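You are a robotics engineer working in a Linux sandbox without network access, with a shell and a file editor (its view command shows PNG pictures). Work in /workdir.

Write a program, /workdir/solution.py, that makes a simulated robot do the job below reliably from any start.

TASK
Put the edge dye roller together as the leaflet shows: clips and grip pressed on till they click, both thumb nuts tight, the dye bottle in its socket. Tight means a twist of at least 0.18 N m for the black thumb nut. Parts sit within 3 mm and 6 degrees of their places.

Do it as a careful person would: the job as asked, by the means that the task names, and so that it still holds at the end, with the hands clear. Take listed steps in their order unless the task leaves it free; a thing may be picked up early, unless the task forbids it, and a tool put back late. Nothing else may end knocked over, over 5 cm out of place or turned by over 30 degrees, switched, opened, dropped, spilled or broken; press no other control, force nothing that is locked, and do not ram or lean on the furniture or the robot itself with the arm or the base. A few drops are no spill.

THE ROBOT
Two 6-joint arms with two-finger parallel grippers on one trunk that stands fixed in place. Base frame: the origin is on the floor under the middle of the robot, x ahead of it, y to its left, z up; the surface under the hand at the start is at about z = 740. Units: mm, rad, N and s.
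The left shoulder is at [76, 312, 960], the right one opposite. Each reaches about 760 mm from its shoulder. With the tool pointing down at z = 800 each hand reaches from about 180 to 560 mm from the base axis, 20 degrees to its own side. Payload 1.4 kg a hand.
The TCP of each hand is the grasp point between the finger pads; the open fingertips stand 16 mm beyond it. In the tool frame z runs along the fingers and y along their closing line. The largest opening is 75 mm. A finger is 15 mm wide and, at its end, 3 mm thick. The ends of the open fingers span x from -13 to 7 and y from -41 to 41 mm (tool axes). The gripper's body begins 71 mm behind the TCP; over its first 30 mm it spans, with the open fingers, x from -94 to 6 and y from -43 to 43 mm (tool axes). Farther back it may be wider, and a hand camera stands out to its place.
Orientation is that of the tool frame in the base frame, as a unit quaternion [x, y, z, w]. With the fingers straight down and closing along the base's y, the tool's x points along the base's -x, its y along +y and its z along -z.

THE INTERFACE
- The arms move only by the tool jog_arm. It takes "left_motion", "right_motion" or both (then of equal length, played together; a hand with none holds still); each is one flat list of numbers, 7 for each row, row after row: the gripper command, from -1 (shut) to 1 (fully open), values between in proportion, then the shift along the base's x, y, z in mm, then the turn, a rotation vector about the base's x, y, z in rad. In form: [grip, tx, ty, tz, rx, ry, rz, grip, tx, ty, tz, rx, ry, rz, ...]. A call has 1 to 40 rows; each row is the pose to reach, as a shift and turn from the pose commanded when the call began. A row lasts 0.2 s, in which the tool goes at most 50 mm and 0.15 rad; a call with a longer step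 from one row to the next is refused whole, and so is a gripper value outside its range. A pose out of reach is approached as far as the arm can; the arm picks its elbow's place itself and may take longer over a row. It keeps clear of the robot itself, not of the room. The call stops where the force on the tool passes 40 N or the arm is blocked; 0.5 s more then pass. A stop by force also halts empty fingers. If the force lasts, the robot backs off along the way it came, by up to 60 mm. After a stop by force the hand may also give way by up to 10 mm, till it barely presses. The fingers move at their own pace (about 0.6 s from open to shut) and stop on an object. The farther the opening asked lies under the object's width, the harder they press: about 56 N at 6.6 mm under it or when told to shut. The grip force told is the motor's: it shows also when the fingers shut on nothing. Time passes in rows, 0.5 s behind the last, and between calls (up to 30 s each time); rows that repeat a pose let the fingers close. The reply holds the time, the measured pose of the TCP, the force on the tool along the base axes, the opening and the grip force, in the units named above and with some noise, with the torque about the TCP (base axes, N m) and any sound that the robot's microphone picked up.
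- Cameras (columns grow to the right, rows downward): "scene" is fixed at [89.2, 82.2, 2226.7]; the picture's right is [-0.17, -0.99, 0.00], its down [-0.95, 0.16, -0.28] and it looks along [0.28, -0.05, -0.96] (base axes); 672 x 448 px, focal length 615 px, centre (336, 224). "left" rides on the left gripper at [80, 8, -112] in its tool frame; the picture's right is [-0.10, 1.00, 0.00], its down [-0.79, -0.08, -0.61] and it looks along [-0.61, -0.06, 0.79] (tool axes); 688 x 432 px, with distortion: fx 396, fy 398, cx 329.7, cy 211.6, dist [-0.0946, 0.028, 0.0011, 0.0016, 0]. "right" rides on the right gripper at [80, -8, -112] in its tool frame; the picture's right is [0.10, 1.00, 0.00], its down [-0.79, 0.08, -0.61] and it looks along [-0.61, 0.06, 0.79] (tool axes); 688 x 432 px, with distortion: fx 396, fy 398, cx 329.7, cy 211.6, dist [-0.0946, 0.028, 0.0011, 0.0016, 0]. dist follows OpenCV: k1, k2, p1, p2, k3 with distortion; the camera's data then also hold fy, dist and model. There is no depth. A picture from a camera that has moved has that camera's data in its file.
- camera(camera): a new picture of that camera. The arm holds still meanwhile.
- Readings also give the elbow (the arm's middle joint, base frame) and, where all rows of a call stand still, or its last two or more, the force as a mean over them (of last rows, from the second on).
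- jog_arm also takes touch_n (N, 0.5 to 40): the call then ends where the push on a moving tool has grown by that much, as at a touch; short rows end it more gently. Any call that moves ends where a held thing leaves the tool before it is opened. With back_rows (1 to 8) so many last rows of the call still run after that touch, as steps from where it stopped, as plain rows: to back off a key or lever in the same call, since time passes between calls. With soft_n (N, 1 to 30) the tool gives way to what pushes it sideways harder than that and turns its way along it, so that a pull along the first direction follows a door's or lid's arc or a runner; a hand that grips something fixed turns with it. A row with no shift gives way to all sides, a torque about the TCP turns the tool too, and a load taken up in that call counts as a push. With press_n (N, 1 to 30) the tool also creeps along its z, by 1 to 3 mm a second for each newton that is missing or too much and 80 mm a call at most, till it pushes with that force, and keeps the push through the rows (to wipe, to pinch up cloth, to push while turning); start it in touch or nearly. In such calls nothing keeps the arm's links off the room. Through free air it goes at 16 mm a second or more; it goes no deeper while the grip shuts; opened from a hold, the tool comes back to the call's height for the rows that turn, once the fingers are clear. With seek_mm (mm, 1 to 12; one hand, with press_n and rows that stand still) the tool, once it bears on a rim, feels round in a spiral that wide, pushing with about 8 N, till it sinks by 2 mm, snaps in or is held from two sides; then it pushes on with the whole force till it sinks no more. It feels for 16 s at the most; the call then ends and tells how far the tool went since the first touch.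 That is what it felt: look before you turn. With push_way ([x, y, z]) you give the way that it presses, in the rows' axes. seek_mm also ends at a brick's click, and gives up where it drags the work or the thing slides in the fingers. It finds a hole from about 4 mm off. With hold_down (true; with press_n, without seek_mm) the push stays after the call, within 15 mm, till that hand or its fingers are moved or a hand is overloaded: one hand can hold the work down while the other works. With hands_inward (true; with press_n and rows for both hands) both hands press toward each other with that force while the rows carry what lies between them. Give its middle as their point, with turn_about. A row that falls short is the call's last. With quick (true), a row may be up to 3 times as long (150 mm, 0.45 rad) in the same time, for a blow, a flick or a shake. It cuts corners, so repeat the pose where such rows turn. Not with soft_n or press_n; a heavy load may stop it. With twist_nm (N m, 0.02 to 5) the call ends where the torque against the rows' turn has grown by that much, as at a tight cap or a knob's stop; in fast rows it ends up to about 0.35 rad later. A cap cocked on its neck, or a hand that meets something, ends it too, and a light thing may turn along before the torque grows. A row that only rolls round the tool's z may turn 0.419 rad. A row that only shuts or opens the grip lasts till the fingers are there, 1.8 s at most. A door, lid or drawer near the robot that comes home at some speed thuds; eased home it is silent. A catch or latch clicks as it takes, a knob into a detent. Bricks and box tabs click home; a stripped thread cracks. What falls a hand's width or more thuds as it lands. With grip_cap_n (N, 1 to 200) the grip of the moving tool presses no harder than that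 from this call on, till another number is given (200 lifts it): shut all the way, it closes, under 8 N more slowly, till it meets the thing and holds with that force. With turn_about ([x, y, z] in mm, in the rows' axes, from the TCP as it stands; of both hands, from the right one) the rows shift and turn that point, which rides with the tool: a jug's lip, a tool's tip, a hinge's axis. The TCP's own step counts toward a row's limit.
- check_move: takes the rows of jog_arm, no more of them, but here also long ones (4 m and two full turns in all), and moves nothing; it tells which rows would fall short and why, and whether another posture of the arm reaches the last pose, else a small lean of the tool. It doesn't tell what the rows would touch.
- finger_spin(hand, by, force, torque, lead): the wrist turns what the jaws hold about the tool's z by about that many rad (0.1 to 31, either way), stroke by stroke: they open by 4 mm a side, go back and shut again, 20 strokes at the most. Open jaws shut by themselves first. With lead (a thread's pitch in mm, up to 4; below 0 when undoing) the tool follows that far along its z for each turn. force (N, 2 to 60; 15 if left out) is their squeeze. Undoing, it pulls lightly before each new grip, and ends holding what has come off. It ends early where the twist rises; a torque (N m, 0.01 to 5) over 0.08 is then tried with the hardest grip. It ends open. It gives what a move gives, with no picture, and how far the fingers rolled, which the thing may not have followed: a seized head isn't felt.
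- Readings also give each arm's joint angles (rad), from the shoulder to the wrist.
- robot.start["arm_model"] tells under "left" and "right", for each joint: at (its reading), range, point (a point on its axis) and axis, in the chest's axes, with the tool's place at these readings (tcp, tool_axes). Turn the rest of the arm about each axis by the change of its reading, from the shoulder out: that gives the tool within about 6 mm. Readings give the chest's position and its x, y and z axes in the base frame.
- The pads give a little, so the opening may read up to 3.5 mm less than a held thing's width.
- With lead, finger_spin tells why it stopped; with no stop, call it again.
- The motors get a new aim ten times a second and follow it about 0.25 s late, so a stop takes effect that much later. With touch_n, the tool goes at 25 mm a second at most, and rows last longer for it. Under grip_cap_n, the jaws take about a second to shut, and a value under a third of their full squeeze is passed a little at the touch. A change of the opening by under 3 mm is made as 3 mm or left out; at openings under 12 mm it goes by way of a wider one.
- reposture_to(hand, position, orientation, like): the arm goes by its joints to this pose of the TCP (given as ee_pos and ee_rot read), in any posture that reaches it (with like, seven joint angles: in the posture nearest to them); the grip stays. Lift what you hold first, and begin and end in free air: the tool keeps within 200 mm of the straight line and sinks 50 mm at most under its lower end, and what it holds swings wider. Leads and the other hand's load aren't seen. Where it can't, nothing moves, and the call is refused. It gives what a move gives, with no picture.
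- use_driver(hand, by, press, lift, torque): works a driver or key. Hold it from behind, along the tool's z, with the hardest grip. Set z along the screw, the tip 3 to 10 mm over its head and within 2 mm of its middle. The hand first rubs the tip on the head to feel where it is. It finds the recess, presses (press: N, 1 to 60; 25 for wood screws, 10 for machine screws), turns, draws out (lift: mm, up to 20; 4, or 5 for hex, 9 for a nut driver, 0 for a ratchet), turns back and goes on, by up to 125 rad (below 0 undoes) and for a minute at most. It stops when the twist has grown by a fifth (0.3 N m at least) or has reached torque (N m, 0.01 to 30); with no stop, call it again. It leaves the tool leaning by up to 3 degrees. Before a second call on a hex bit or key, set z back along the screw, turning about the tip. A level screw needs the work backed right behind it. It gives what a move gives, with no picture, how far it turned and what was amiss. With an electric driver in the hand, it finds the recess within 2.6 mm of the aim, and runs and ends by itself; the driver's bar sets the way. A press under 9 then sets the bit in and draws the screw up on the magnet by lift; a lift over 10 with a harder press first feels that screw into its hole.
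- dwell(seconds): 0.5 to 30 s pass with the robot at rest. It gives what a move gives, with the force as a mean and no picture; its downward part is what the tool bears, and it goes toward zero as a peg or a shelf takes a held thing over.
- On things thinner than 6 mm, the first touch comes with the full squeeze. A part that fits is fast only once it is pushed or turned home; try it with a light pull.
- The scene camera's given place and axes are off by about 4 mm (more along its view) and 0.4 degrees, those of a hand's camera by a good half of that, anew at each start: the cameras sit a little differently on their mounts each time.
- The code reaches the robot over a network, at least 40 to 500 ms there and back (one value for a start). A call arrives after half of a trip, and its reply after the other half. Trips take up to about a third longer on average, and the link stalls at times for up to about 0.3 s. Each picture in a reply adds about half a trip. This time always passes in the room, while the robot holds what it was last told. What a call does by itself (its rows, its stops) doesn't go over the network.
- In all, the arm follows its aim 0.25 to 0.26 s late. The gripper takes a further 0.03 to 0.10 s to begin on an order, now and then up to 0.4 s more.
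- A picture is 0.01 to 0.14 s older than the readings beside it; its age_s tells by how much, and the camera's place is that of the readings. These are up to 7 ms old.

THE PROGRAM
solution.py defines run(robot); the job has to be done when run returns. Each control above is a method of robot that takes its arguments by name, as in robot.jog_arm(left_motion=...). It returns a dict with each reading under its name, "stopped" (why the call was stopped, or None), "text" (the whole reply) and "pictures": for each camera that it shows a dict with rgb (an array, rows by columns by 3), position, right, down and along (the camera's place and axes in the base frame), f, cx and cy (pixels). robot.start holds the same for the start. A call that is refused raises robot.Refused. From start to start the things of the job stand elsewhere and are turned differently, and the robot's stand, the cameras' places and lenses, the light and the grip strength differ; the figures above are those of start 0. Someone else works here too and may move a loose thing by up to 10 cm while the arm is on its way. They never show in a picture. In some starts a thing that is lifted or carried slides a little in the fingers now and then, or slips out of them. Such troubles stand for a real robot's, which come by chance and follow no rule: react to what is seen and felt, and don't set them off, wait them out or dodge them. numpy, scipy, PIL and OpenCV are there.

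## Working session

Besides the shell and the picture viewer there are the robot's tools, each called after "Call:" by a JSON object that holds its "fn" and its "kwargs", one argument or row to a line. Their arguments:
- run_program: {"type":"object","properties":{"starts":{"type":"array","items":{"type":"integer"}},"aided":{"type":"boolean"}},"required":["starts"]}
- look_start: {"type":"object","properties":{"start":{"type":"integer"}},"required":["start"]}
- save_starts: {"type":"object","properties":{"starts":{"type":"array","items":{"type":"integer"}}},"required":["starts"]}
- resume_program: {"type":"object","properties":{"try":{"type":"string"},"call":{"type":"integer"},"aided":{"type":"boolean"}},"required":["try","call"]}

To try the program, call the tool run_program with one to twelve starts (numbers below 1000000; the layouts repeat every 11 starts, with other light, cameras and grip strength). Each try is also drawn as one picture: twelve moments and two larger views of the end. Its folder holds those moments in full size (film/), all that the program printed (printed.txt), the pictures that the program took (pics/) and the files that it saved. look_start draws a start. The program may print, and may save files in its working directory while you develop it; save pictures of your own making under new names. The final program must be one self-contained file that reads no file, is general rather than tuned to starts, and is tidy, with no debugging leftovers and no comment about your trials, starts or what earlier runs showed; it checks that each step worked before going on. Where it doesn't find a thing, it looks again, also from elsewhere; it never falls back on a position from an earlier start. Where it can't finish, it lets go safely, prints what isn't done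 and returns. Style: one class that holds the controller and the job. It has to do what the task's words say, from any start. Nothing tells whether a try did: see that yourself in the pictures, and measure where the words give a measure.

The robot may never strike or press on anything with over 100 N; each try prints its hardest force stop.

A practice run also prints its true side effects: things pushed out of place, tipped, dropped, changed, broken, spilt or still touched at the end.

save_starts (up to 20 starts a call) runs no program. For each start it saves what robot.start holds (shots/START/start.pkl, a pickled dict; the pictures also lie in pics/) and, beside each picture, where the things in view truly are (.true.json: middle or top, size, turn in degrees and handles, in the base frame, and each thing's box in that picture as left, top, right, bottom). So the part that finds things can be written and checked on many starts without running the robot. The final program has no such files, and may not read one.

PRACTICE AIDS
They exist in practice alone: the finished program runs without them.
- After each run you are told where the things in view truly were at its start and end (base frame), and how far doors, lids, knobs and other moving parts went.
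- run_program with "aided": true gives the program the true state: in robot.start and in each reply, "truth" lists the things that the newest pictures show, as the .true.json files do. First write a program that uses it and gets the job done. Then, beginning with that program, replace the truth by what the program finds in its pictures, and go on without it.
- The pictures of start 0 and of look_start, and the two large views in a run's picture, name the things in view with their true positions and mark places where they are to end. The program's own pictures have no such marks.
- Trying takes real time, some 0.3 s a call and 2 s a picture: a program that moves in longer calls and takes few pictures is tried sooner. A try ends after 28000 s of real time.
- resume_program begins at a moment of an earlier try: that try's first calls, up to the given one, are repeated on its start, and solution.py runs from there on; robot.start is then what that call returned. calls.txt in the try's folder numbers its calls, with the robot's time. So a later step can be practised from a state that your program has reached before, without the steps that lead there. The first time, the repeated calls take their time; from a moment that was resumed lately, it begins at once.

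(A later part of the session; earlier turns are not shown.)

```bash
cd /workdir; wc -l src/*.py; cat src/a_geom.py src/b_parts.py
```

```text
   349 src/a_geom.py
   173 src/b_parts.py
   236 src/c_arm.py
   190 src/d_see.py
  1105 src/e_job.py
  2053 total
from collections import Counter
from functools import cache
from itertools import product
from types import SimpleNamespace as Record

import cv2
import numpy as np
from scipy.ndimage import gaussian_filter1d
from scipy.spatial import ConvexHull
from scipy.spatial.transform import Rotation

X, Y, Z = np.eye(3)
inv = np.linalg.inv
norm = np.linalg.norm
rad = np.radians


# ---------------------------------------------------------------- geometry

def unit(v):
    return np.asarray(v, float) / (norm(v, axis=-1, keepdims=True) + 1e-12)


def rot(vector):
    return cv2.Rodrigues(np.array(vector, float))[0]


def turn(axis, degrees):
    return rot(np.asarray(axis) * rad(degrees))


def rotvec(R):
    return Rotation.from_matrix(R[:3, :3]).as_rotvec()


def frame(p=(0, 0, 0), R=None):
    M = np.eye(4)
    M[:3, 3] = p
    if R is not None:
        M[:3, :3] = R
    return M


def carry(M, points):
    return np.asarray(points, float) @ M[:3, :3].T + M[:3, 3]


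def shifted(M, by):
    return frame(M[:3, 3] + by, M[:3, :3])


def nudged(M, twist):
    """M turned about its own origin by twist[3:] and shifted by twist[:3] (outer axes)."""
    return frame(M[:3, 3] + twist[:3], rot(twist[3:]) @ M[:3, :3])


def gap(A, B):
    """The twist that takes pose B to pose A."""
    return np.r_[A[:3, 3] - B[:3, 3], rotvec(A[:3, :3] @ B[:3, :3].T)]


def lever(offset):
    """Carries a twist over to a point that lies offset from its own."""
    A = np.eye(6)
    A[:3, 3:] = np.cross(np.eye(3), offset).T
    return A


def in_axes(R):
    return np.kron(np.eye(2), R[:3, :3])


def doubt(shift, lift, tilt, yaw):
    """A covariance of a pose, from mm sideways and upward and degrees of tilt and yaw."""
    return np.diag(np.square([shift, shift, lift, rad(tilt), rad(tilt), rad(yaw)]))


def distance(A, B):
    """How far apart two poses are, a radian counting as 300 mm."""
    twist = gap(A, B)
    return max(norm(twist[:3]), 300 * norm(twist[3:]))


def heading(v):
    return np.degrees(np.arctan2(v[1], v[0]))


def angle(a, b):
    return np.degrees(np.arccos(np.clip(unit(a) @ unit(b), -1, 1)))


def swing(a, b):
    """The shortest turn that takes direction a to direction b."""
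    return turn(unit(np.cross(a, b)), angle(a, b))


# ---------------------------------------------------------------- shapes
# A shape is a union of convex solids, with points sampled along its edges.

TONES = dict(table=(200, 200, 190), green=(52, 95, 70), wood=(170, 120, 66), red=(175, 48, 43),
             black=(45, 45, 47), blue=(40, 78, 155), brass=(175, 130, 25), cream=(200, 197, 182),
             brown=(52, 32, 28), white=(200, 200, 205), steel=(np.nan,) * 3)


def hull(corners, tone, step=3.0, edges=True):
    corners = np.array(corners, float)
    planes = np.unique(ConvexHull(corners).equations.round(4) + 0.0, axis=0)
    on = np.abs(corners @ planes[:, :3].T + planes[:, 3]) < 0.03
    rows = []
    for i in range(len(planes) if edges else 0):
        for j in range(i):
            both = corners[on[:, i] & on[:, j]]
            if len(both) == 2:
                n = max(1, round(norm(both[1] - both[0]) / step))
                for s in (np.arange(n) + 0.5) / n:
                    rows.append([both[0] + s * (both[1] - both[0]), unit(both[1] - both[0]),
                                 planes[i, :3], planes[j, :3]])
    middle = corners.mean(axis=0)
    return Record(planes=planes, corners=corners, tone=tone, rows=np.reshape(rows, (-1, 4, 3)), hole=False,
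                  middle=middle, radius=norm(corners - middle, axis=1).max())


def box(xs, ys, zs, tone, step=3.0, edges=True):
    return hull([(x, y, z) for x in xs for y in ys for z in zs], tone, step, edges)


def rod(centre, axis, span, radius, tone, step=3.0, hole=False):
    """A cylinder, or a cone where two radii are given; a hole shows its rims and hides nothing."""
    u = unit(np.cross(axis, Y if abs(axis[2]) > 0.9 else Z))
    v = np.cross(axis, u)
    radii = np.broadcast_to(radius, 2)
    ends = [np.array(centre, float) + s * axis for s in span]

    def spoke(a):
        return np.cos(a) * u + np.sin(a) * v

    def side(a):
        return unit(spoke(a) + axis * (radii[0] - radii[1]) / (span[1] - span[0]))

    rows = []
    for end, r, sign in zip(ends, radii, (-1, 1)):
        for a in np.linspace(0, 2 * np.pi, max(12, round(2 * np.pi * r / step)), endpoint=False):
            rows.append([end + r * spoke(a), spoke(a + np.pi / 2), sign * axis, -side(a) if hole else side(a)])
    n = max(2, round((span[1] - span[0]) / step))
    for a in np.arange(0 if hole else 30) * np.pi / 15:
        p, q = (end + r * spoke(a) for end, r in zip(ends, radii))
        for s in (np.arange(n) + 0.5) / n:
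            rows.append([p + s * (q - p), unit(q - p), side(a - np.pi / 30), side(a + np.pi / 30)])
    corners = [end + r * spoke(a) for end, r in zip(ends, radii) for a in np.arange(12) * np.pi / 6]
    solid = hull(corners, tone, edges=False)
    solid.rows, solid.hole = np.array(rows), hole
    return solid


def rounded_rim(half_length, half_width, height, radius, tone):
    """The outer edges of an open box with rounded corners; like a hole, it hides nothing."""
    solid = hull([((half_length - radius * (1 - np.cos(a))) * s, (half_width - radius * (1 - np.sin(a))) * t, z)
                  for s, t, z, a in product((-1, 1), (-1, 1), (0, height), np.linspace(0, np.pi / 2, 5))], tone)
    solid.hole = True
    return solid


def set_off(solid, by):
    planes = np.c_[solid.planes[:, :3], solid.planes[:, 3] - solid.planes[:, :3] @ by]
    return Record(planes=planes, corners=solid.corners + by, tone=solid.tone, middle=solid.middle + by,
                  radius=solid.radius)


def depth_in(solid, points):
    return -(points @ solid.planes[:, :3].T + solid.planes[:, 3]).max(axis=-1)


def shape(*parts):
    """Joins solids and drops the edges that the union hides or smooths over."""
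    solids = [s for s in parts if not s.hole]
    rows, tones = [], []
    for part in parts:
        p, _, n1, n2 = part.rows.transpose(1, 0, 2)
        keep = np.ones(len(p), bool)
        if not part.hole:
            others = [s for s in solids if s is not part]
            alike = [s for s in others if s.tone == part.tone]

            def inside(a, b, among):
                return sum((depth_in(s, p + 0.2 * (a * n1 + b * n2)) > 0 for s in among), np.zeros(len(p))) > 0

            keep = ~inside(1, 1, others) | (inside(1, -1, others) != inside(-1, 1, others))
            keep &= inside(1, 1, others) | ~(inside(1, -1, alike) | inside(-1, 1, alike))
        rows.append(part.rows[keep])
        tones += [TONES[part.tone]] * keep.sum()
    corners = np.concatenate([s.corners for s in solids])
    middle = (corners.min(axis=0) + corners.max(axis=0)) / 2
    return Record(solids=solids, rows=np.concatenate(rows), tones=np.reshape(tones, (-1, 3)), corners=corners,
                  middle=middle, radius=norm(corners - middle, axis=1).max())


def first_hits(items, eye, points):
    """Where the rays from eye through points first meet the placed shapes: fraction of the way, and tone."""
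    rays = points - eye
    reach = np.full(len(points), np.inf)
    tones = np.tile(np.array(TONES['table'], float), (len(points), 1))
    for form, pose in items:
        start, local = (eye - pose[:3, 3]) @ pose[:3, :3], rays @ pose[:3, :3]
        ways = unit(local)

        def passing(ball):
            to = ball.middle - start
            return np.flatnonzero(to @ to - (ways @ to) ** 2 < ball.radius ** 2)

        for solid in form.solids if len(passing(form)) else ():
            near = passing(solid)
            if not len(near):
                continue
            slope = local[near] @ solid.planes[:, :3].T + 1e-12
            t = -(solid.planes[:, :3] @ start + solid.planes[:, 3]) / slope
            enter = np.where(slope < 0, t, 0).max(axis=1)
            hit = (enter < np.where(slope > 0, t, np.inf).min(axis=1)) & (enter < reach[near])
            reach[near[hit]] = enter[hit]
            tones[near[hit]] = TONES[solid.tone]
    return reach, tones


# ---------------------------------------------------------------- pictures

def project(picture, camera, points):
    """Pixels and depths of points, seen from the camera pose."""
    c = carry(inv(camera), points)
    depth = np.maximum(c[..., 2], 1.0)
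    x, y = np.clip(c[..., 0] / depth, -1.5, 1.5), np.clip(c[..., 1] / depth, -1.5, 1.5)
    k1, k2, p1, p2, k3 = picture.get('dist', np.zeros(5))
    r2 = x * x + y * y
    gain = 1 + r2 * (k1 + r2 * (k2 + r2 * k3))
    u = x * gain + 2 * p1 * x * y + p2 * (r2 + 2 * x * x)
    v = y * gain + p1 * (r2 + 2 * y * y) + 2 * p2 * x * y
    pixels = np.stack([u * picture['f'] + picture['cx'], v * picture.get('fy', picture['f']) + picture['cy']], -1)
    return pixels, c[..., 2]


def sight(picture, camera, pixels):
    """Unit rays through pixels."""
    K = np.array([[picture['f'], 0, picture['cx']], [0, picture.get('fy', picture['f']), picture['cy']], [0, 0, 1]])
    flat = cv2.undistortPoints(np.reshape(pixels, (-1, 1, 2)).astype(float), K,
                               np.array(picture.get('dist', np.zeros(5)), float))[:, 0]
    return unit(np.c_[flat, np.ones(len(flat))] @ camera[:3, :3].T)


def given_camera(picture):
    axes = np.array([picture['right'], picture['down'], picture['along']]).T
    return frame(picture['position'], Rotation.from_matrix(axes).as_matrix())


def in_frame(picture, pixels, depth, border=3):
    height, width = picture['rgb'].shape[:2]
    return (depth > 30) & (pixels > border).all(-1) & (pixels < (width - border, height - border)).all(-1)


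def outline(picture, camera, form, pose, scene, border=3):
    """The edge points of a placed shape that the camera should see, and the colour step due at each."""
    eye = camera[:3, 3]
    p = carry(pose, form.rows[:, 0])
    along, n1, n2 = (form.rows[:, k] @ pose[:3, :3].T for k in (1, 2, 3))
    way = unit(eye - p)
    f1, f2 = (n1 * way).sum(1), (n2 * way).sum(1)
    rim = f1 * f2 < 0
    pixels, depth = project(picture, camera, p)
    crease = (f1 > 0.06) & (f2 > 0.06) & ((n1 * n2).sum(1) < 0.9)
    end_on = np.abs((along * way).sum(1)) > 0.97
    k = np.flatnonzero((rim | crease) & in_frame(picture, pixels, depth, border) & ~end_on)
    across = unit(np.cross(along[k], way[k]))
    across *= np.sign((across * (n1 + n2)[k]).sum(1, keepdims=True) + 1e-9)
    beside = np.where(rim[k], depth[k] * 1.2 / picture['f'], 0)
    reach, tones = first_hits(scene, eye, p[k] + across * beside[:, None])
    clear = (1 - reach) * depth[k] < np.where(rim[k], 2.2, 0.7)
    due = np.where(rim[k, None], tones - form.tones[k], np.nan)
    k, across, due = k[clear], across[clear], due[clear]
    run = unit(project(picture, camera, p[k] + 0.5 * along[k])[0] - pixels[k])
    normal = run[:, ::-1] * (1, -1)
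    step = ((project(picture, camera, p[k] + 0.1 * across)[0] - pixels[k]) * normal).sum(1, keepdims=True) * 10
    return Record(points=p[k], pixels=pixels[k], normal=normal * np.sign(step), due=due, rim=rim[k],
                  tones=form.tones[k], gain=across * np.abs(step))


def edge_marks(picture, line, span, count=5):
    """For each outline point the likeliest edges within span pixels across it: offsets and strengths."""
    offsets = np.arange(-span - 3, span + 3.01, 0.5)
    grid = line.pixels[:, None] + offsets[None, :, None] * line.normal[:, None]
    run = (line.normal[:, ::-1] * (1, -1))[:, None]
    strips = [cv2.remap(picture['levels'], (grid + s * run).astype(np.float32), None, cv2.INTER_LINEAR,
                        borderMode=cv2.BORDER_REPLICATE) for s in (-1.3, 0, 1.3)]
    colours = sum(strips) / 3
    slope = gaussian_filter1d(colours, 1.3, axis=1, order=1) * 2
    askew = norm(gaussian_filter1d(strips[2] - strips[0], 1.3, axis=1), axis=2) / 2.6
    contrast = np.nan_to_num(norm(line.due, axis=1))[:, None]
    known = contrast > 45
    size = norm(slope, axis=2)
    alike = (slope * unit(np.nan_to_num(line.due))[:, None]).sum(2) / (size + 1e-6)
    fits = np.where(known, np.clip(0.25 + 1.5 * alike, 0.03, 1), 1)
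    floor = 1.5 + 0.025 * colours.mean(axis=2) + 0.025 * contrast * known
    a, b, c = size[:, :-2], size[:, 1:-1], size[:, 2:]
    strength = np.where((b > a) & (b >= c) & (np.abs(offsets[1:-1]) <= span),
                        (fits * size ** 2 / (size ** 2 + floor ** 2 + 5 * askew ** 2))[:, 1:-1], 0)
    where = offsets[1:-1] + 0.25 * np.clip((a - c) / np.minimum(a - 2 * b + c, -1e-6), -1, 1)
    best = np.argsort(-strength, axis=1)[:, :count]
    return np.take_along_axis(where, best, 1), np.take_along_axis(strength, best, 1)


def support(where, strength, moved, blur):
    """How well marks lie on an outline that was moved across itself, and each mark's share in that."""
    near = strength * np.exp(-0.5 * ((where - moved[:, None]) / blur) ** 2)
    total = near.sum(1) + 0.12
    return near.max(1), near / total[:, None]


def best_shift(J, where, strength, root, mean, span, rng):
    """The parameter change (prior: mean, and root of the covariance) that lays an outline on marks within span.

    Returns the change and the information that the picture gives about it."""
    A = J @ root
    rest = J @ mean
    worth = min(1.0, 6.0 / np.sqrt(len(J)))

    def settle(e):
        for blur in (1.8, 1.4, 1.1, 0.9, 0.8, 0.7):
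            share = support(where, strength, A @ e + rest, blur)[1]
            w = share.sum(1) * worth / blur ** 2
            aim = (share * where).sum(1) / (share.sum(1) + 1e-9) - rest
            e = np.linalg.solve((A.T * w) @ A + np.eye(6), A.T @ (w * aim))
        fit = support(where, strength, A @ e + rest, 1.0)[0]
        return worth * np.log(fit + 0.2).sum() - 0.5 * e @ e, e, w

    def scattered(seeds, count, pixels):
        scatter = np.linalg.cholesky(inv(A.T @ A / len(A) * 6 / pixels ** 2 + np.eye(6)))
        steps = rng.normal(size=(count * len(seeds), 6)) * rng.uniform(0.4, 1.3, (count * len(seeds), 1))
        return np.r_[seeds, np.repeat(seeds, count, axis=0) + steps @ scatter.T]

    kept = here = np.linalg.solve(root, -mean)[None]
    if span > 5:
        bins = np.arange(-span - 6, span + 6, 0.5)
        few = rng.permutation(len(J))[:240]
        for count, pixels, blur, keep in ((1800, span * 0.7, max(1.8, span / 6), 40),
                                          (30, span * 0.3, max(1.5, span / 9), 20), (30, span * 0.15, 1.2, 4)):
            tries = scattered(kept, count, pixels)
            table = np.log(0.2 + (strength[few, :, None] * np.exp(
                -0.5 * ((where[few, :, None] - bins) / blur) ** 2)).max(1))
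            at = np.clip((tries @ A[few].T + rest[few] - bins[0]) * 2 + 0.5, 0, len(bins) - 1).astype(int)
            score = table[np.arange(len(few)), at].mean(1) * len(J) * worth - 0.5 * (tries ** 2).sum(1)
            kept = tries[np.argsort(-score)[:keep]]
        kept = np.r_[here, kept]
    _, e, w = max(map(settle, kept), key=lambda r: r[0])
    return root @ e + mean, (J.T * w) @ J

# ---------------------------------------------------------------- the kit
# Each part is described as it sits in the finished roller, in the base's axes.

TABLE = 740.0
ORIGIN = np.zeros(3)
SIDES = (-1, 1)
LEVEL = np.eye(3)


def pinch(point, axis, width, face, cost=0.0):
    """Two opposite faces for the pads: where to aim, the closing line, and the faces' extent (low, high)."""
    return Record(point=np.array(point, float), axis=axis, width=width, face=np.array(face, float), cost=cost)


def kind(name, parts, seats=(), pinches=(), rests=(LEVEL,), falls=(), fold=1, axis=Z, weight=0.0, way=-Z, entry=0.0,
         stop=0.0, drop=0.0, slack=(1.2, 1.2), play=(0.7, 0.7, 0.3, 0.4, 0.4, 0.6), press=(), host=None):
    """A sort of thing.

    rests: ways to set it down; falls: other ways it may lie; fold: the order of its symmetry about axis.
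    It goes in along way. It meets a rim at entry before its seat, unless it is within slack (along x, and across), and
    slides in till stop before it, the last drop of that by itself. play: how loosely it sits, in mm and degrees;
    press: the forces to try till it snaps; host: the sort that takes it."""
    form = shape(*parts)
    return Record(name=name, form=form, laden=form, middle=form.middle, radius=form.radius, weight=weight,
                  seats=[frame(p) for p in seats], pinches=pinches, rests=rests, falls=falls, axis=axis, round=fold > 2,
                  spins=np.array([frame(R=turn(axis, 360 * k / fold)) for k in range(fold)]),
                  way=way, entry=entry, stop=stop, drop=drop, slack=np.array(slack), press=press, host=host,
                  play=np.diag(np.r_[play[:3], rad(play[3:])] ** 2), riders=(), grasps=None)


def base_solids():
    solids = [box((-79.6, 79.6), (-99.8, 99.8), (0, 11.3), 'green', 4),
              rod((30.2, 78.2, 0), Z, (11.3, 27.6), 20.4, 'green'),
              rod((30.2, 78.2, 0), Z, (11.3, 27.6), 16.5, 'green', hole=True)]
    for s in SIDES:
        y, wall = 36.5 * s, (11.3, 25.3)
        solids += [box((62.7 * s, 77.7 * s), (-13.6, 39.7), (11.3, 67.4), 'green'),
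                   rod((70 * s, 28, 0), Z, (67.4, 87.1), 2.6, 'steel', 2),
                   box((49.2 * s, 52.9 * s), (-19.7, 19.7), (11.3, 16.8), 'green'),
                   box((-12, 12), (99.8 * s, 122.2 * s), (0, 2.9), 'steel')]
        for t in SIDES:
            solids += [box((-49.7, 49.7), (y + 5.5 * t, y + 9.4 * t), wall, 'green'),
                       box((45.7 * t, 49.7 * t), (y - 5.5, y + 5.5), wall, 'green')]
    return solids


BASE = kind('base', base_solids())
PARTS_BOARD = kind('parts board', [
    box((-85, 85), (-145, 145), (0, 8.3), 'wood', 5),
    *[box((-65, 5), (y + 5.5 * s, y + 11.3 * s), (8.3, 20), 'wood', 5) for y in (25, -35) for s in SIDES],
    *[box((60 + 3 * s, 60 + 9 * s), (y - 4, y + 4), (8.3, 19), 'wood', 5) for y in (15, -45) for s in SIDES],
    *[box((x, x + 10), (-120, -100), (8.3, 17), 'wood', 5) for x in (-70, -50, 0, 20)]])
ROLLER_REST = kind('roller rest', [
    box((-90, 90), (-150, 150), (0, 8.3), 'wood', 5),
    *[box((40.4 * s, 50 * s), (-145, -20.4), (8.3, 20.2), 'wood', 5) for s in SIDES],
    *[box((-50 + 5 * s, -50 + 18 * s), (y - 4, y + 4), (8.3, 44), 'wood', 5) for y in (55, 135) for s in SIDES],
    *[box((40 + 13 * s, 40 + 17 * s), (117, 146), (8.3, 14), 'wood', 5) for s in SIDES]])
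TROUGH = kind('trough', [
    rounded_rim(47.8, 25.8, 27.6, 4.3, 'cream'), box((-46, 46), (-24, 24), (0, 2), 'cream', edges=False),
    *[box((-44, 44), (24 * s, 25.8 * s), (0, 27.6), 'cream', edges=False) for s in SIDES],
    *[box((46 * s, 47.8 * s), (-22, 22), (0, 27.6), 'cream', edges=False) for s in SIDES]],
    seats=[(0, 0, 12)], fold=2, weight=0.4, entry=14, slack=(1.3, 1.3), play=(0.8, 0.8, 0.3, 0.4, 0.4, 0.9),
    pinches=[pinch((0, 0, 23), Y, 52, ((-48, 0, 0), (48, 0, 28))),
             *[pinch((47 * s, 0, 21), X, 2, ((47 * s, -24, 2), (47 * s, 24, 28)), 3) for s in SIDES],
             pinch((0, 25, 21), Y, 2, ((-46, 25, 2), (46, 25, 28)), 3)])
CHEEK = kind('cheek', [
    box(xs, (-5, 5), (0, top), 'steel', 2) for xs, top in
    (((-45, -12.9), 46), ((-12.9, -3.3), 32), ((-3.3, 22.7), 46), ((22.7, 29), 30), ((29, 45), 46))],
    seats=[(0, -36.5, 12), (0, 36.5, 12)], weight=1.1, entry=14, slack=(0.9, 0.8), play=(0.5, 0.4, 0.3, 2, 0.4, 0.4),
    pinches=[pinch((4, 0, 39), Y, 10, ((-3, 0, 0), (22, 0, 46)))])
ROLLER = kind('roller', [
    rod(ORIGIN, Y, (-9.8, 9.8), 27.9, 'brass'), rod(ORIGIN, Y, (-63.4, 46.2), 4, 'steel', 2),
    *[rod((0, 28 * s, 0), Y, (-2.3, 2.3), 6.4, 'steel', 2) for s in SIDES]],
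    seats=[(-8, 0, 48)], fold=24, axis=Y, weight=4.0, entry=16.5, slack=(1.0, 1.3), play=(0.7, 1.2, 0.3, 0.4, 0.4, 0.7),
    host=CHEEK, pinches=[pinch((0, 0, 16), Y, 20, ((-14, 0, 5), (14, 0, 26)))])
WIPER = kind('wiper', [box((-2.3, 2.3), (-45.8, 45.8), (0.5, 15.2), 'black', 2),
                       box((-1.4, 1.4), (-13.7, 13.7), (15.2, 23.7), 'black', 2)],
             seats=[(25.9, 0, 42)], fold=2, weight=0.1, entry=16, slack=(0.8, 9), play=(0.6, 1.8, 0.3, 0.4, 2, 0.6),
             host=CHEEK,
             pinches=[pinch((0, 0, 19), X, 5, ((0, -13, 0), (0, 13, 24))),
                      pinch((0, 0, 20), Y, 27, ((-2.5, 0, 15), (2.5, 0, 24)), 0.5)])
CLIP = kind('clip', [box((-13.8, 13.8), (-6.8, 6.8), (6, 14), 'red', 1.5),
                     box((-3.7, 3.7), (-3.9, 3.9), (0, 6), 'red', 1.5)],
            seats=[(-8, -36.5, 53), (-8, 36.5, 53)], fold=2, weight=0.05, entry=5, stop=1.2, slack=(1.1, 9),
            play=(0.8, 1.5, 0.6, 2, 1, 2), press=(22, 26, 30), host=CHEEK,
            rests=(LEVEL, turn(X, 180), turn(X, 90)), falls=(turn(Y, 90), turn(Y, 28)),
            pinches=[*[pinch((x, 0, 10 + x / 5), Y, 14, ((-14, 0, 6), (14, 0, 14)), x / 8) for x in (0, 7)],
                     *[pinch((0, 0, z), X, 28, ((0, -7, 6), (0, 7, 14)), cost) for z, cost in ((10, 0.3), (7, 0.9))]])
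GRIP = kind('grip', [rod(ORIGIN, Y, (-9.6, 9.6), 15.7, 'black', 2),
                     rod(ORIGIN, Y, (-4, 9.6), 4.2, 'black', 1.5, hole=True)],
            seats=[(-8, -60, 48)], fold=24, axis=Y, weight=0.2, way=Y, entry=14, play=(1, 2.5, 0.6, 0.8, 0.4, 0.8),
            press=(16, 20, 24, 28), host=ROLLER,
            rests=(LEVEL, turn(X, 90), turn(X, -90)),
            pinches=[pinch(ORIGIN, X, 32, ((0, -10, -2), (0, 10, 2)))])
PLATE = kind('plate', [
    *[box(xs, ys, (0, 4.8), 'steel') for xs, ys in (((-80, 80), (-29, -23.6)), ((-80, 80), (1.5, 29)),
                                                    ((-80, -31.4), (-23.6, 1.5)), ((15, 80), (-23.6, 1.5)))],
    *[rod((70 * s, 17, 0), Z, (0, 4.8), 3.8, 'steel', 1.5, hole=True) for s in SIDES]],
    seats=[(0, 11, 68.2)], weight=3.0, entry=19, drop=4,
    pinches=[pinch((x, 0, z), Y, 58, ((-80, 0, 0), (80, 0, 5)), cost)
             for x, z, cost in ((0, 1, 0), (12, 1, 0), (6, 2.5, 3))])
FENCE = kind('fence', [
    box((-80, 80), (-13.5, 13.5), (0, 3.8), 'blue'), box((-35.6, 35.6), (-13.5, -8.6), (3.8, 20), 'blue'),
    *[rod((70 * s, 1.5, 0), Z, (0, 3.8), 3.8, 'blue', 1.5, hole=True) for s in SIDES]],
    seats=[(0, 26.5, 73)], weight=0.4, entry=14.5, pinches=[pinch((0, -11, 13), Y, 5, ((-35, -11, 4), (35, -11, 20)))])
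NUT = kind('nut', [rod(ORIGIN, Z, (12.6, 24.6), 13.7, 'black', 2), rod(ORIGIN, Z, (0, 12.6), 9.15, 'steel', 2),
                   rod(ORIGIN, Z, (0, 24.6), 3.1, 'black', 1.5, hole=True)],
           seats=[(-70, 28, 77.5), (70, 28, 77.5)], fold=24, weight=0.3, entry=10, stop=6, slack=(1.4, 1.4),
           play=(0.4, 0.4, 2.5, 1, 1, 1),
           rests=(LEVEL, turn(X, 180), turn(X, 90)), falls=(turn(X, 70),),
           pinches=[pinch((0, 0, 19), Y, 27, ((-3, 0, 12.6), (3, 0, 25))),
                    pinch((0, 0, 6), Y, 18, ((-2, 0, 0), (2, 0, 12.6)), 1)])
BOTTLE = kind('bottle', [
    rod(ORIGIN, Z, span, radius, tone) for span, radius, tone in
    (((0, 19.8), 16, 'brown'), ((19.8, 54.5), 16, 'white'), ((54.5, 59), 16, 'brown'), ((59, 69.2), (16, 8.8), 'brown'),
     ((69.2, 80.6), 8.8, 'white'), ((80.6, 97), (4.1, 1.8), 'white'))],
    seats=[(30.2, 78.2, 12)], fold=24, weight=0.6, entry=15.6, slack=(0.9, 0.9), play=(0.4, 0.4, 0.3, 0.8, 0.8, 1),
    rests=(LEVEL, turn(X, 90)),
    pinches=[pinch((0, 0, z), Y, 32, ((-2, 0, 2), (2, 0, 59))) for z in (50, 36)])

STEPS = (TROUGH, CHEEK, ROLLER, WIPER, CLIP, GRIP, PLATE, FENCE, NUT, BOTTLE)
FIXTURES = (BASE, PARTS_BOARD, ROLLER_REST)
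LOOSE = (BOTTLE, TROUGH, NUT, CLIP)


def stow(board, *riders):
    """Tells which parts lie ready on a board, and where."""
    forms = [(board.form, ORIGIN)] + [(sort.form, np.array(place, float)) for sort, place in riders]
    board.riders = riders
    board.laden = Record(solids=[set_off(solid, place) for form, place in forms for solid in form.solids],
                         rows=np.concatenate([form.rows + np.outer((1, 0, 0, 0), place) for form, place in forms]),
                         tones=np.concatenate([form.tones for form, _ in forms]),
                         middle=board.middle, radius=board.radius)


stow(PARTS_BOARD, (CHEEK, (-30, 25, 9)), (CHEEK, (-30, -35, 9)), (WIPER, (60, -15, 9)))
stow(ROLLER_REST, (ROLLER, (-50, 95, 41)), (GRIP, (40, 131, 25)), (PLATE, (0, -51, 21)), (FENCE, (0, -125, 21)))


def lowest(form, pose):
    return carry(pose, form.corners)[:, 2].min()


def resting(sort, R, place):
    """The pose of a part turned by R, with its middle over place and its lowest point at place's height."""
    pose = frame(place - R @ sort.middle, R)
    return shifted(pose, Z * (place[2] - lowest(sort.form, pose)))


def nearest_spin(sort, pose, other):
    """Of the poses that look the same as this one, the one that is turned most like the other."""
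    same = pose @ sort.spins
    return same[np.argmax((same[:, :3, :3] * other[:3, :3]).sum(axis=(1, 2)))]


def misplacement(sort, pose, due):
    """The twist from where a part should be to where it is, leaving out turns that don't show."""
    if sort.round:
        pose = frame(pose[:3, 3], swing(due[:3, :3] @ sort.axis, pose[:3, :3] @ sort.axis) @ due[:3, :3])
    return gap(nearest_spin(sort, pose, due), due)


def stances(sort, step, fallen=True):
    """The distinct orientations in which a part can lie on a level surface, step degrees apart."""
    if not sort.seats:
        return [turn(Z, yaw) for yaw in np.arange(-48, 49, step)]
    found = []
    for R in sort.rests + sort.falls * fallen:
        period = 360 / len(sort.spins) if abs((R @ sort.axis)[2]) > 0.99 else 360
        found += [turn(Z, yaw) @ R for yaw in np.arange(0, period - 1e-6, step)]
    return found
```

```bash
cd /workdir; cat src/c_arm.py
```

```text
# ---------------------------------------------------------------- the arm and its hand

DOWN = np.diag([-1.0, 1.0, -1.0])
UPPER_ARM, FOREARM, WRIST_LINK, ELBOW_BEND, SHOULDER_OUT = 264.0, 252.24, 74.0, 0.2402, 20.0
WRIST_TO_TCP = np.array([44.0, 0.0, 166.3])
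LIMITS = np.array([(-1.6, 1.6), (-0.6, 1.9), (0.42, 2.8), (-1.5, 1.5), (-1.5, 1.5), (-2.03, 2.03)])
STIFFNESS = np.array([80.0, 80.0, 80.0, 10.0, 10.0, 10.0])
DRAG = np.array([3.5, -8.0, 8.0, 6.0, -5.0, 5.0]) * 1e-3
FLAW_DOUBT = np.square(np.r_[[rad(1.9)] * 6, [rad(2.4)] * 4, [2.2] * 3, [rad(0.7)] * 3, [1.9 / 300] * 9,
                             [1.0] * 3, [rad(0.2)] * 3])
FLAWS = len(FLAW_DOUBT)
TRUNK_FRONT, TRUNK_TOP = 160.0, 870.0
HAND_CORNERS = np.array([(x, y * side, z) for side in SIDES for x, y, z in (
    (7, 41, 16), (10, 60, -60), (-102, 60, -45), (-90, 45, -215), (0, 45, -215), (106, 24, -100), (106, 24, -138))], float)
WIDEST = 75.0
FINGERTIP = 16.0
LEAN_STEP = 7.5


def forward(shoulder, q):
    a, b, t = q[1], q[1] + q[2] - ELBOW_BEND, q[1] + q[2] + q[3]
    out = SHOULDER_OUT + UPPER_ARM * np.sin(a) + FOREARM * np.sin(b) + WRIST_LINK * np.sin(t)
    up = UPPER_ARM * np.cos(a) + FOREARM * np.cos(b) + WRIST_LINK * np.cos(t)
    R = rot(Z * q[0]) @ rot(Y * (t - np.pi)) @ rot(X * q[4]) @ rot(Z * q[5]) @ DOWN
    return frame(shoulder + (out * np.cos(q[0]), out * np.sin(q[0]), up) + R @ WRIST_TO_TCP, R)


def inverse(shoulder, poses, offsets=0.0):
    """Joint angles for tool poses, and the room left to the joints' limits and the trunk (negative: out of reach)."""
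    R, (low, high) = poses[..., :3, :3], LIMITS.T + offsets
    wrist = poses[..., :3, 3] - R @ WRIST_TO_TCP - shoulder
    az = np.arctan2(wrist[..., 1], wrist[..., 0])
    c, s = np.cos(az), np.sin(az)
    across = c[..., None] * R[..., 1, :] - s[..., None] * R[..., 0, :]
    t = np.pi + np.arctan2(-c * R[..., 0, 2] - s * R[..., 1, 2], -R[..., 2, 2])
    out = np.hypot(wrist[..., 0], wrist[..., 1]) - SHOULDER_OUT - WRIST_LINK * np.sin(t)
    up = wrist[..., 2] - WRIST_LINK * np.cos(t)
    stretch = (out ** 2 + up ** 2 - UPPER_ARM ** 2 - FOREARM ** 2) / (2 * UPPER_ARM * FOREARM)
    longest = np.cos(low[2] - ELBOW_BEND)
    bend = np.arccos(np.clip(stretch, -1, longest))
    a = np.arctan2(out, up) - np.arctan2(FOREARM * np.sin(bend), UPPER_ARM + FOREARM * np.cos(bend))
    q = np.stack([az, a, bend + ELBOW_BEND, t - a - bend - ELBOW_BEND, np.arcsin(np.clip(across[..., 2], -1, 1)),
                  np.arctan2(-across[..., 0], across[..., 1])], -1)
    room = np.minimum(q - low, high - q)
    room[..., 2] = np.minimum(high[2] - q[..., 2], (longest - stretch) * 2)
    ahead, above = (poses[..., k, 3:] + R[..., k, :] @ HAND_CORNERS.T - edge
                    for k, edge in ((0, TRUNK_FRONT), (2, TRUNK_TOP)))
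    return q, np.minimum(room.min(-1), (np.maximum(ahead, above).min(-1) - 25) / 150)


def jacobian(shoulder, q):
    here = forward(shoulder, q)
    outward, across = np.array([np.cos(q[0]), np.sin(q[0]), 0]), np.array([-np.sin(q[0]), np.cos(q[0]), 0])
    a, b, t = q[1], q[1] + q[2] - ELBOW_BEND, q[1] + q[2] + q[3]
    links = [SHOULDER_OUT * outward] + [size * (np.sin(lean) * outward + np.cos(lean) * Z)
                                        for size, lean in ((UPPER_ARM, a), (FOREARM, b), (WRIST_LINK, t))]
    pivots = shoulder + np.cumsum([np.zeros(3), *links, np.zeros(3)], axis=0)
    axes = np.array([Z, across, across, across, np.sin(t) * Z - np.cos(t) * outward, -here[:3, 2]])
    return np.r_[np.cross(axes, here[:3, 3] - pivots).T, axes.T]


def joint_flaws(shoulder, pose):
    J = jacobian(shoulder, inverse(shoulder, pose)[0])
    return np.c_[J, J[:, 1:5] * J[2, 1:5] / 1000]


@cache
def mid_flaws(*shoulder):
    middle = np.add(shoulder, (340, -50 * np.sign(shoulder[1]), -110))
    return middle, joint_flaws(np.array(shoulder), frame(middle, aimed(0, 10, 0))) * np.repeat((1, 0), 3)[:, None]


def flaw_basis(shoulder, pose):
    """How the true tool pose departs from the read one: by the joints' offsets and sag, by a shift and turn of the
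    whole arm, by a warp of its space, and by what is left over here and now."""
    middle, there = mid_flaws(*shoulder)
    warp = np.kron(pose[:3, 3] - middle, np.eye(6, 3))
    return np.c_[joint_flaws(shoulder, pose) - there, np.eye(6), warp, np.eye(6)]


def within_reach(shoulder, pose):
    """The pose, moved level along the arm and tipped as far as it takes to reach it."""
    if inverse(shoulder, pose)[1] >= 0.015:
        return pose
    outward = unit((pose[:3, 3] - shoulder) * (1, 1, 0))
    shifts, tips = np.arange(-120, 121, 3), np.arange(-24, 25, 1.5)
    tries = np.array([[nudged(pose, np.r_[ORIGIN, np.cross(Z, outward) * rad(tip)])] * len(shifts) for tip in tips])
    tries[..., :3, 3] += np.outer(shifts, outward)
    worth = np.minimum(inverse(shoulder, tries)[1], 0.015) * 1e4 - np.hypot(shifts, 4 * tips[:, None])
    return tries[np.unravel_index(worth.argmax(), worth.shape)]


def eased(length, pace):
    """Fractions of a move, one a row, that speed up to pace mm a row and slow down again."""
    for count in range(1, 200):
        steps = np.minimum(np.minimum(np.arange(count) + 1, count - np.arange(count)) * pace / 3, pace)
        if steps.sum() >= length:
            break
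    return np.cumsum(steps) / steps.sum()


def line_to(start, end, pace):
    return [nudged(start, gap(end, start) * s) for s in eased(distance(start, end), pace)]


def aimed(azimuth, pitch, roll):
    return turn(Z, azimuth) @ turn(Y, -pitch) @ turn(Z, roll) @ DOWN


def finger_shape(side):
    """The part of a finger that the hand's camera sees, with its pad in the plane y = 0."""
    knee = [(7.05, 0.06, -11), (7.05, 7.54, -11), (-29.5, 0.9, -11), (-29.5, 2.9, -11)]
    tip = [(x, y, 16.1) for x in (-5.4, 6.9) for y in (0.06, 2.84)]
    root = [(7.5, 0.06, -50), (7.5, 23.4, -50), (-40.2, 0.9, -30), (-40.2, 2.9, -30)]
    form = shape(hull(np.array(tip + knee) * (1, side, 1), 'black', 1.5),
                 hull(np.array(knee + root) * (1, side, 1), 'black', 3))
    x, z = form.rows[:, 0, 0], form.rows[:, 0, 2]
    seen = (z > -45) & ((z > -27) | (x > 0))
    form.rows, form.tones = form.rows[seen], form.tones[seen]
    return form


FINGERS = {side: finger_shape(side) for side in SIDES}
KNUCKLES = {side: shape(hull(np.array([(x, y, z) for x, z in ((8, -46), (8, -75), (-100, -75), (-100, -40), (-60, -30),
                                                              (-40, -22)) for y in (-0.5, 25 if z < -39 else 6)])
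                             * (1, side, 1), 'black', edges=False)) for side in SIDES}
PALM = shape(box((-100, 10), (-64, 64), (-100, -60), 'black', edges=False))


def hand_items(tool, opening):
    """The hand as placed shapes that can hide things from its camera."""
    return [(PALM, tool)] + [(forms[side], tool @ frame((0, side * opening / 2, 0)))
                             for side in SIDES for forms in (FINGERS, KNUCKLES)]


def along_line(corners, step):
    corners = np.array(corners, float)
    return np.concatenate([np.linspace(a, b, int(norm(b - a) / step) + 2) for a, b in zip(corners, corners[1:])])


def lattice(low, high, step):
    axes = [np.linspace(a, b, int((b - a) / step + 0.999) + 1) for a, b in zip(low, high)]
    return np.stack(np.meshgrid(*axes), -1).reshape(-1, 3)


FINGER_SKIN = np.concatenate([
    along_line([(7, 0, -20), (7, 0, 16), (-5.4, 0, 16), (-30, 0, -10)], 3.5),
    along_line([(7, 7.5, -11), (7, 2.9, 16), (-5.4, 2.9, 16), (-30, 5, -10)], 3.5),
    along_line([(7, 7.5, -11), (8, 24, -52), (9, 24, -70)], 6), along_line([(7, 0, -20), (9, 0, -60)], 8),
    along_line([(-30, 2, -10), (-48, 3, -23), (-68, 4, -33), (-102, 5, -41), (-102, 24, -56), (8, 24, -52)], 7),
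    along_line([(-30, 7, -11), (-50, 20, -42)], 7), along_line([(-12, 6, -4), (-20, 21, -45)], 7)])
HAND_SKIN = np.concatenate([
    lattice((-100, -48, -62), (12, 48, -62), 20), lattice((12, -48, -95), (12, 48, -75), 20),
    lattice((-100, -48, -95), (-100, 48, -95), 20), along_line([(-10, 0, -114), (70, 0, -114)], 9),
    lattice((66, -24, -138), (106, 24, -100), 14), lattice((-90, -45, -215), (0, 45, -125), 45)])


def skin(opening):
    """Points on the hand's outside, in the tool frame."""
    return np.concatenate([(FINGER_SKIN + Y * opening / 2) * (1, side, 1) for side in SIDES] + [HAND_SKIN])


def on_pad(points):
    """Whether points, given in the tool frame, lie within a pad's outline."""
    x, z = points[..., 0], points[..., 2]
    return (x < 6.5) & (z < 15.5) & (z > -14) & (x > z - 20.5)


def grasp(sort, p, pose):
    """A tool pose in a part's frame, with the middle of the pads' hold and a cost for how weak that is."""
    face = lattice(*p.face, 1.5)
    held = face[on_pad(carry(inv(pose), face))]
    extent = np.sqrt(held.var(axis=0).sum()) if len(held) > 3 else 0.0
    points = carry(pose, np.r_[skin(p.width + 3), skin(p.width + 10)])
    points = points[norm(points - sort.middle, axis=1) < sort.radius + 2]
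    free = extent > 1.7 and not any((depth_in(solid, points) > -1.2).any() for solid in sort.form.solids)
    return Record(pose=pose, pinch=p, spot=held.mean(axis=0) if len(held) else p.point,
                  cost=p.cost + (3.5 / extent) ** 2 if free else np.inf)


def grasps_of(sort):
    """All grasps of a part; those that follow each other differ by one step of lean about the closing line."""
    if sort.grasps is None:
        sort.grasps = []
        for p, depth, flip, lean in product(sort.pinches, (1, 3, 5.5, 8.5, 12.5), SIDES, np.arange(0, 360, LEAN_STEP)):
            z = turn(p.axis, lean) @ -Z
            R = np.array([np.cross(p.axis * flip, z), p.axis * flip, z]).T
            sort.grasps.append(grasp(sort, p, frame(p.point - R @ (0.5, 0, FINGERTIP - depth), R)))
    return sort.grasps


# ---------------------------------------------------------------- free space
# What stands on the table is kept as a map of heights, one cell a square millimetre.

MAP_CORNER, MAP_SIZE = np.array([130, -840]), (800, 1680)
MARGINS = (1, 2, 4, 8)


def height_maps(items):
    """The heights of placed shapes, grown by each of MARGINS."""
    tops = np.full(MAP_SIZE, TABLE, np.float32)
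    for form, pose in items:
        for solid in form.solids:
            corners = carry(pose, solid.corners)[:, :2] - MAP_CORNER
            (x0, y0), (x1, y1) = (np.clip(np.round(c), 0, MAP_SIZE).astype(int)
                                  for c in (corners.min(axis=0), corners.max(axis=0) + 1))
            normals = solid.planes[:, :3] @ pose[:3, :3].T
            offsets = solid.planes[:, 3] - normals @ pose[:3, 3]
            x, y = np.arange(x0, x1)[:, None] + MAP_CORNER[0], np.arange(y0, y1) + MAP_CORNER[1]
            top, bottom = np.full((2, x1 - x0, y1 - y0), np.inf) * np.reshape((1, -1), (2, 1, 1))
            for n, d in zip(normals, offsets):
                z = -(n[0] * x + n[1] * y + d) / (n[2] if abs(n[2]) > 1e-4 else 1e-4)
                top, bottom = (top, np.maximum(bottom, z)) if n[2] < -1e-4 else (np.minimum(top, z), bottom)
            tops[x0:x1, y0:y1] = np.maximum(tops[x0:x1, y0:y1], np.where(top > bottom, top, 0))
    return [cv2.dilate(tops, cv2.getStructuringElement(cv2.MORPH_ELLIPSE, (2 * m + 1,) * 2)) + m for m in MARGINS]


def height_at(heights, points):
    cells = np.clip(np.round(points[..., :2] - MAP_CORNER), 0, np.subtract(MAP_SIZE, 1)).astype(np.int32)
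    return heights[cells[..., 0], cells[..., 1]]


def clearance(maps, poses, points):
    """For each pose the widest of MARGINS that the points, riding with it, keep from everything; else 0."""
    room = np.zeros(len(poses))
    for first in range(0, len(poses), 500):
        left = np.arange(first, min(first + 500, len(poses)))
        block = poses[left].astype(np.float32)
        placed = points.astype(np.float32) @ block[:, :3, :3].transpose(0, 2, 1) + block[:, None, :3, 3]
        for margin, heights in zip(MARGINS, maps):
            free = (placed[..., 2] >= height_at(heights, placed)).all(axis=1)
            left, placed = left[free], placed[free]
            room[left] = margin
    return room
```

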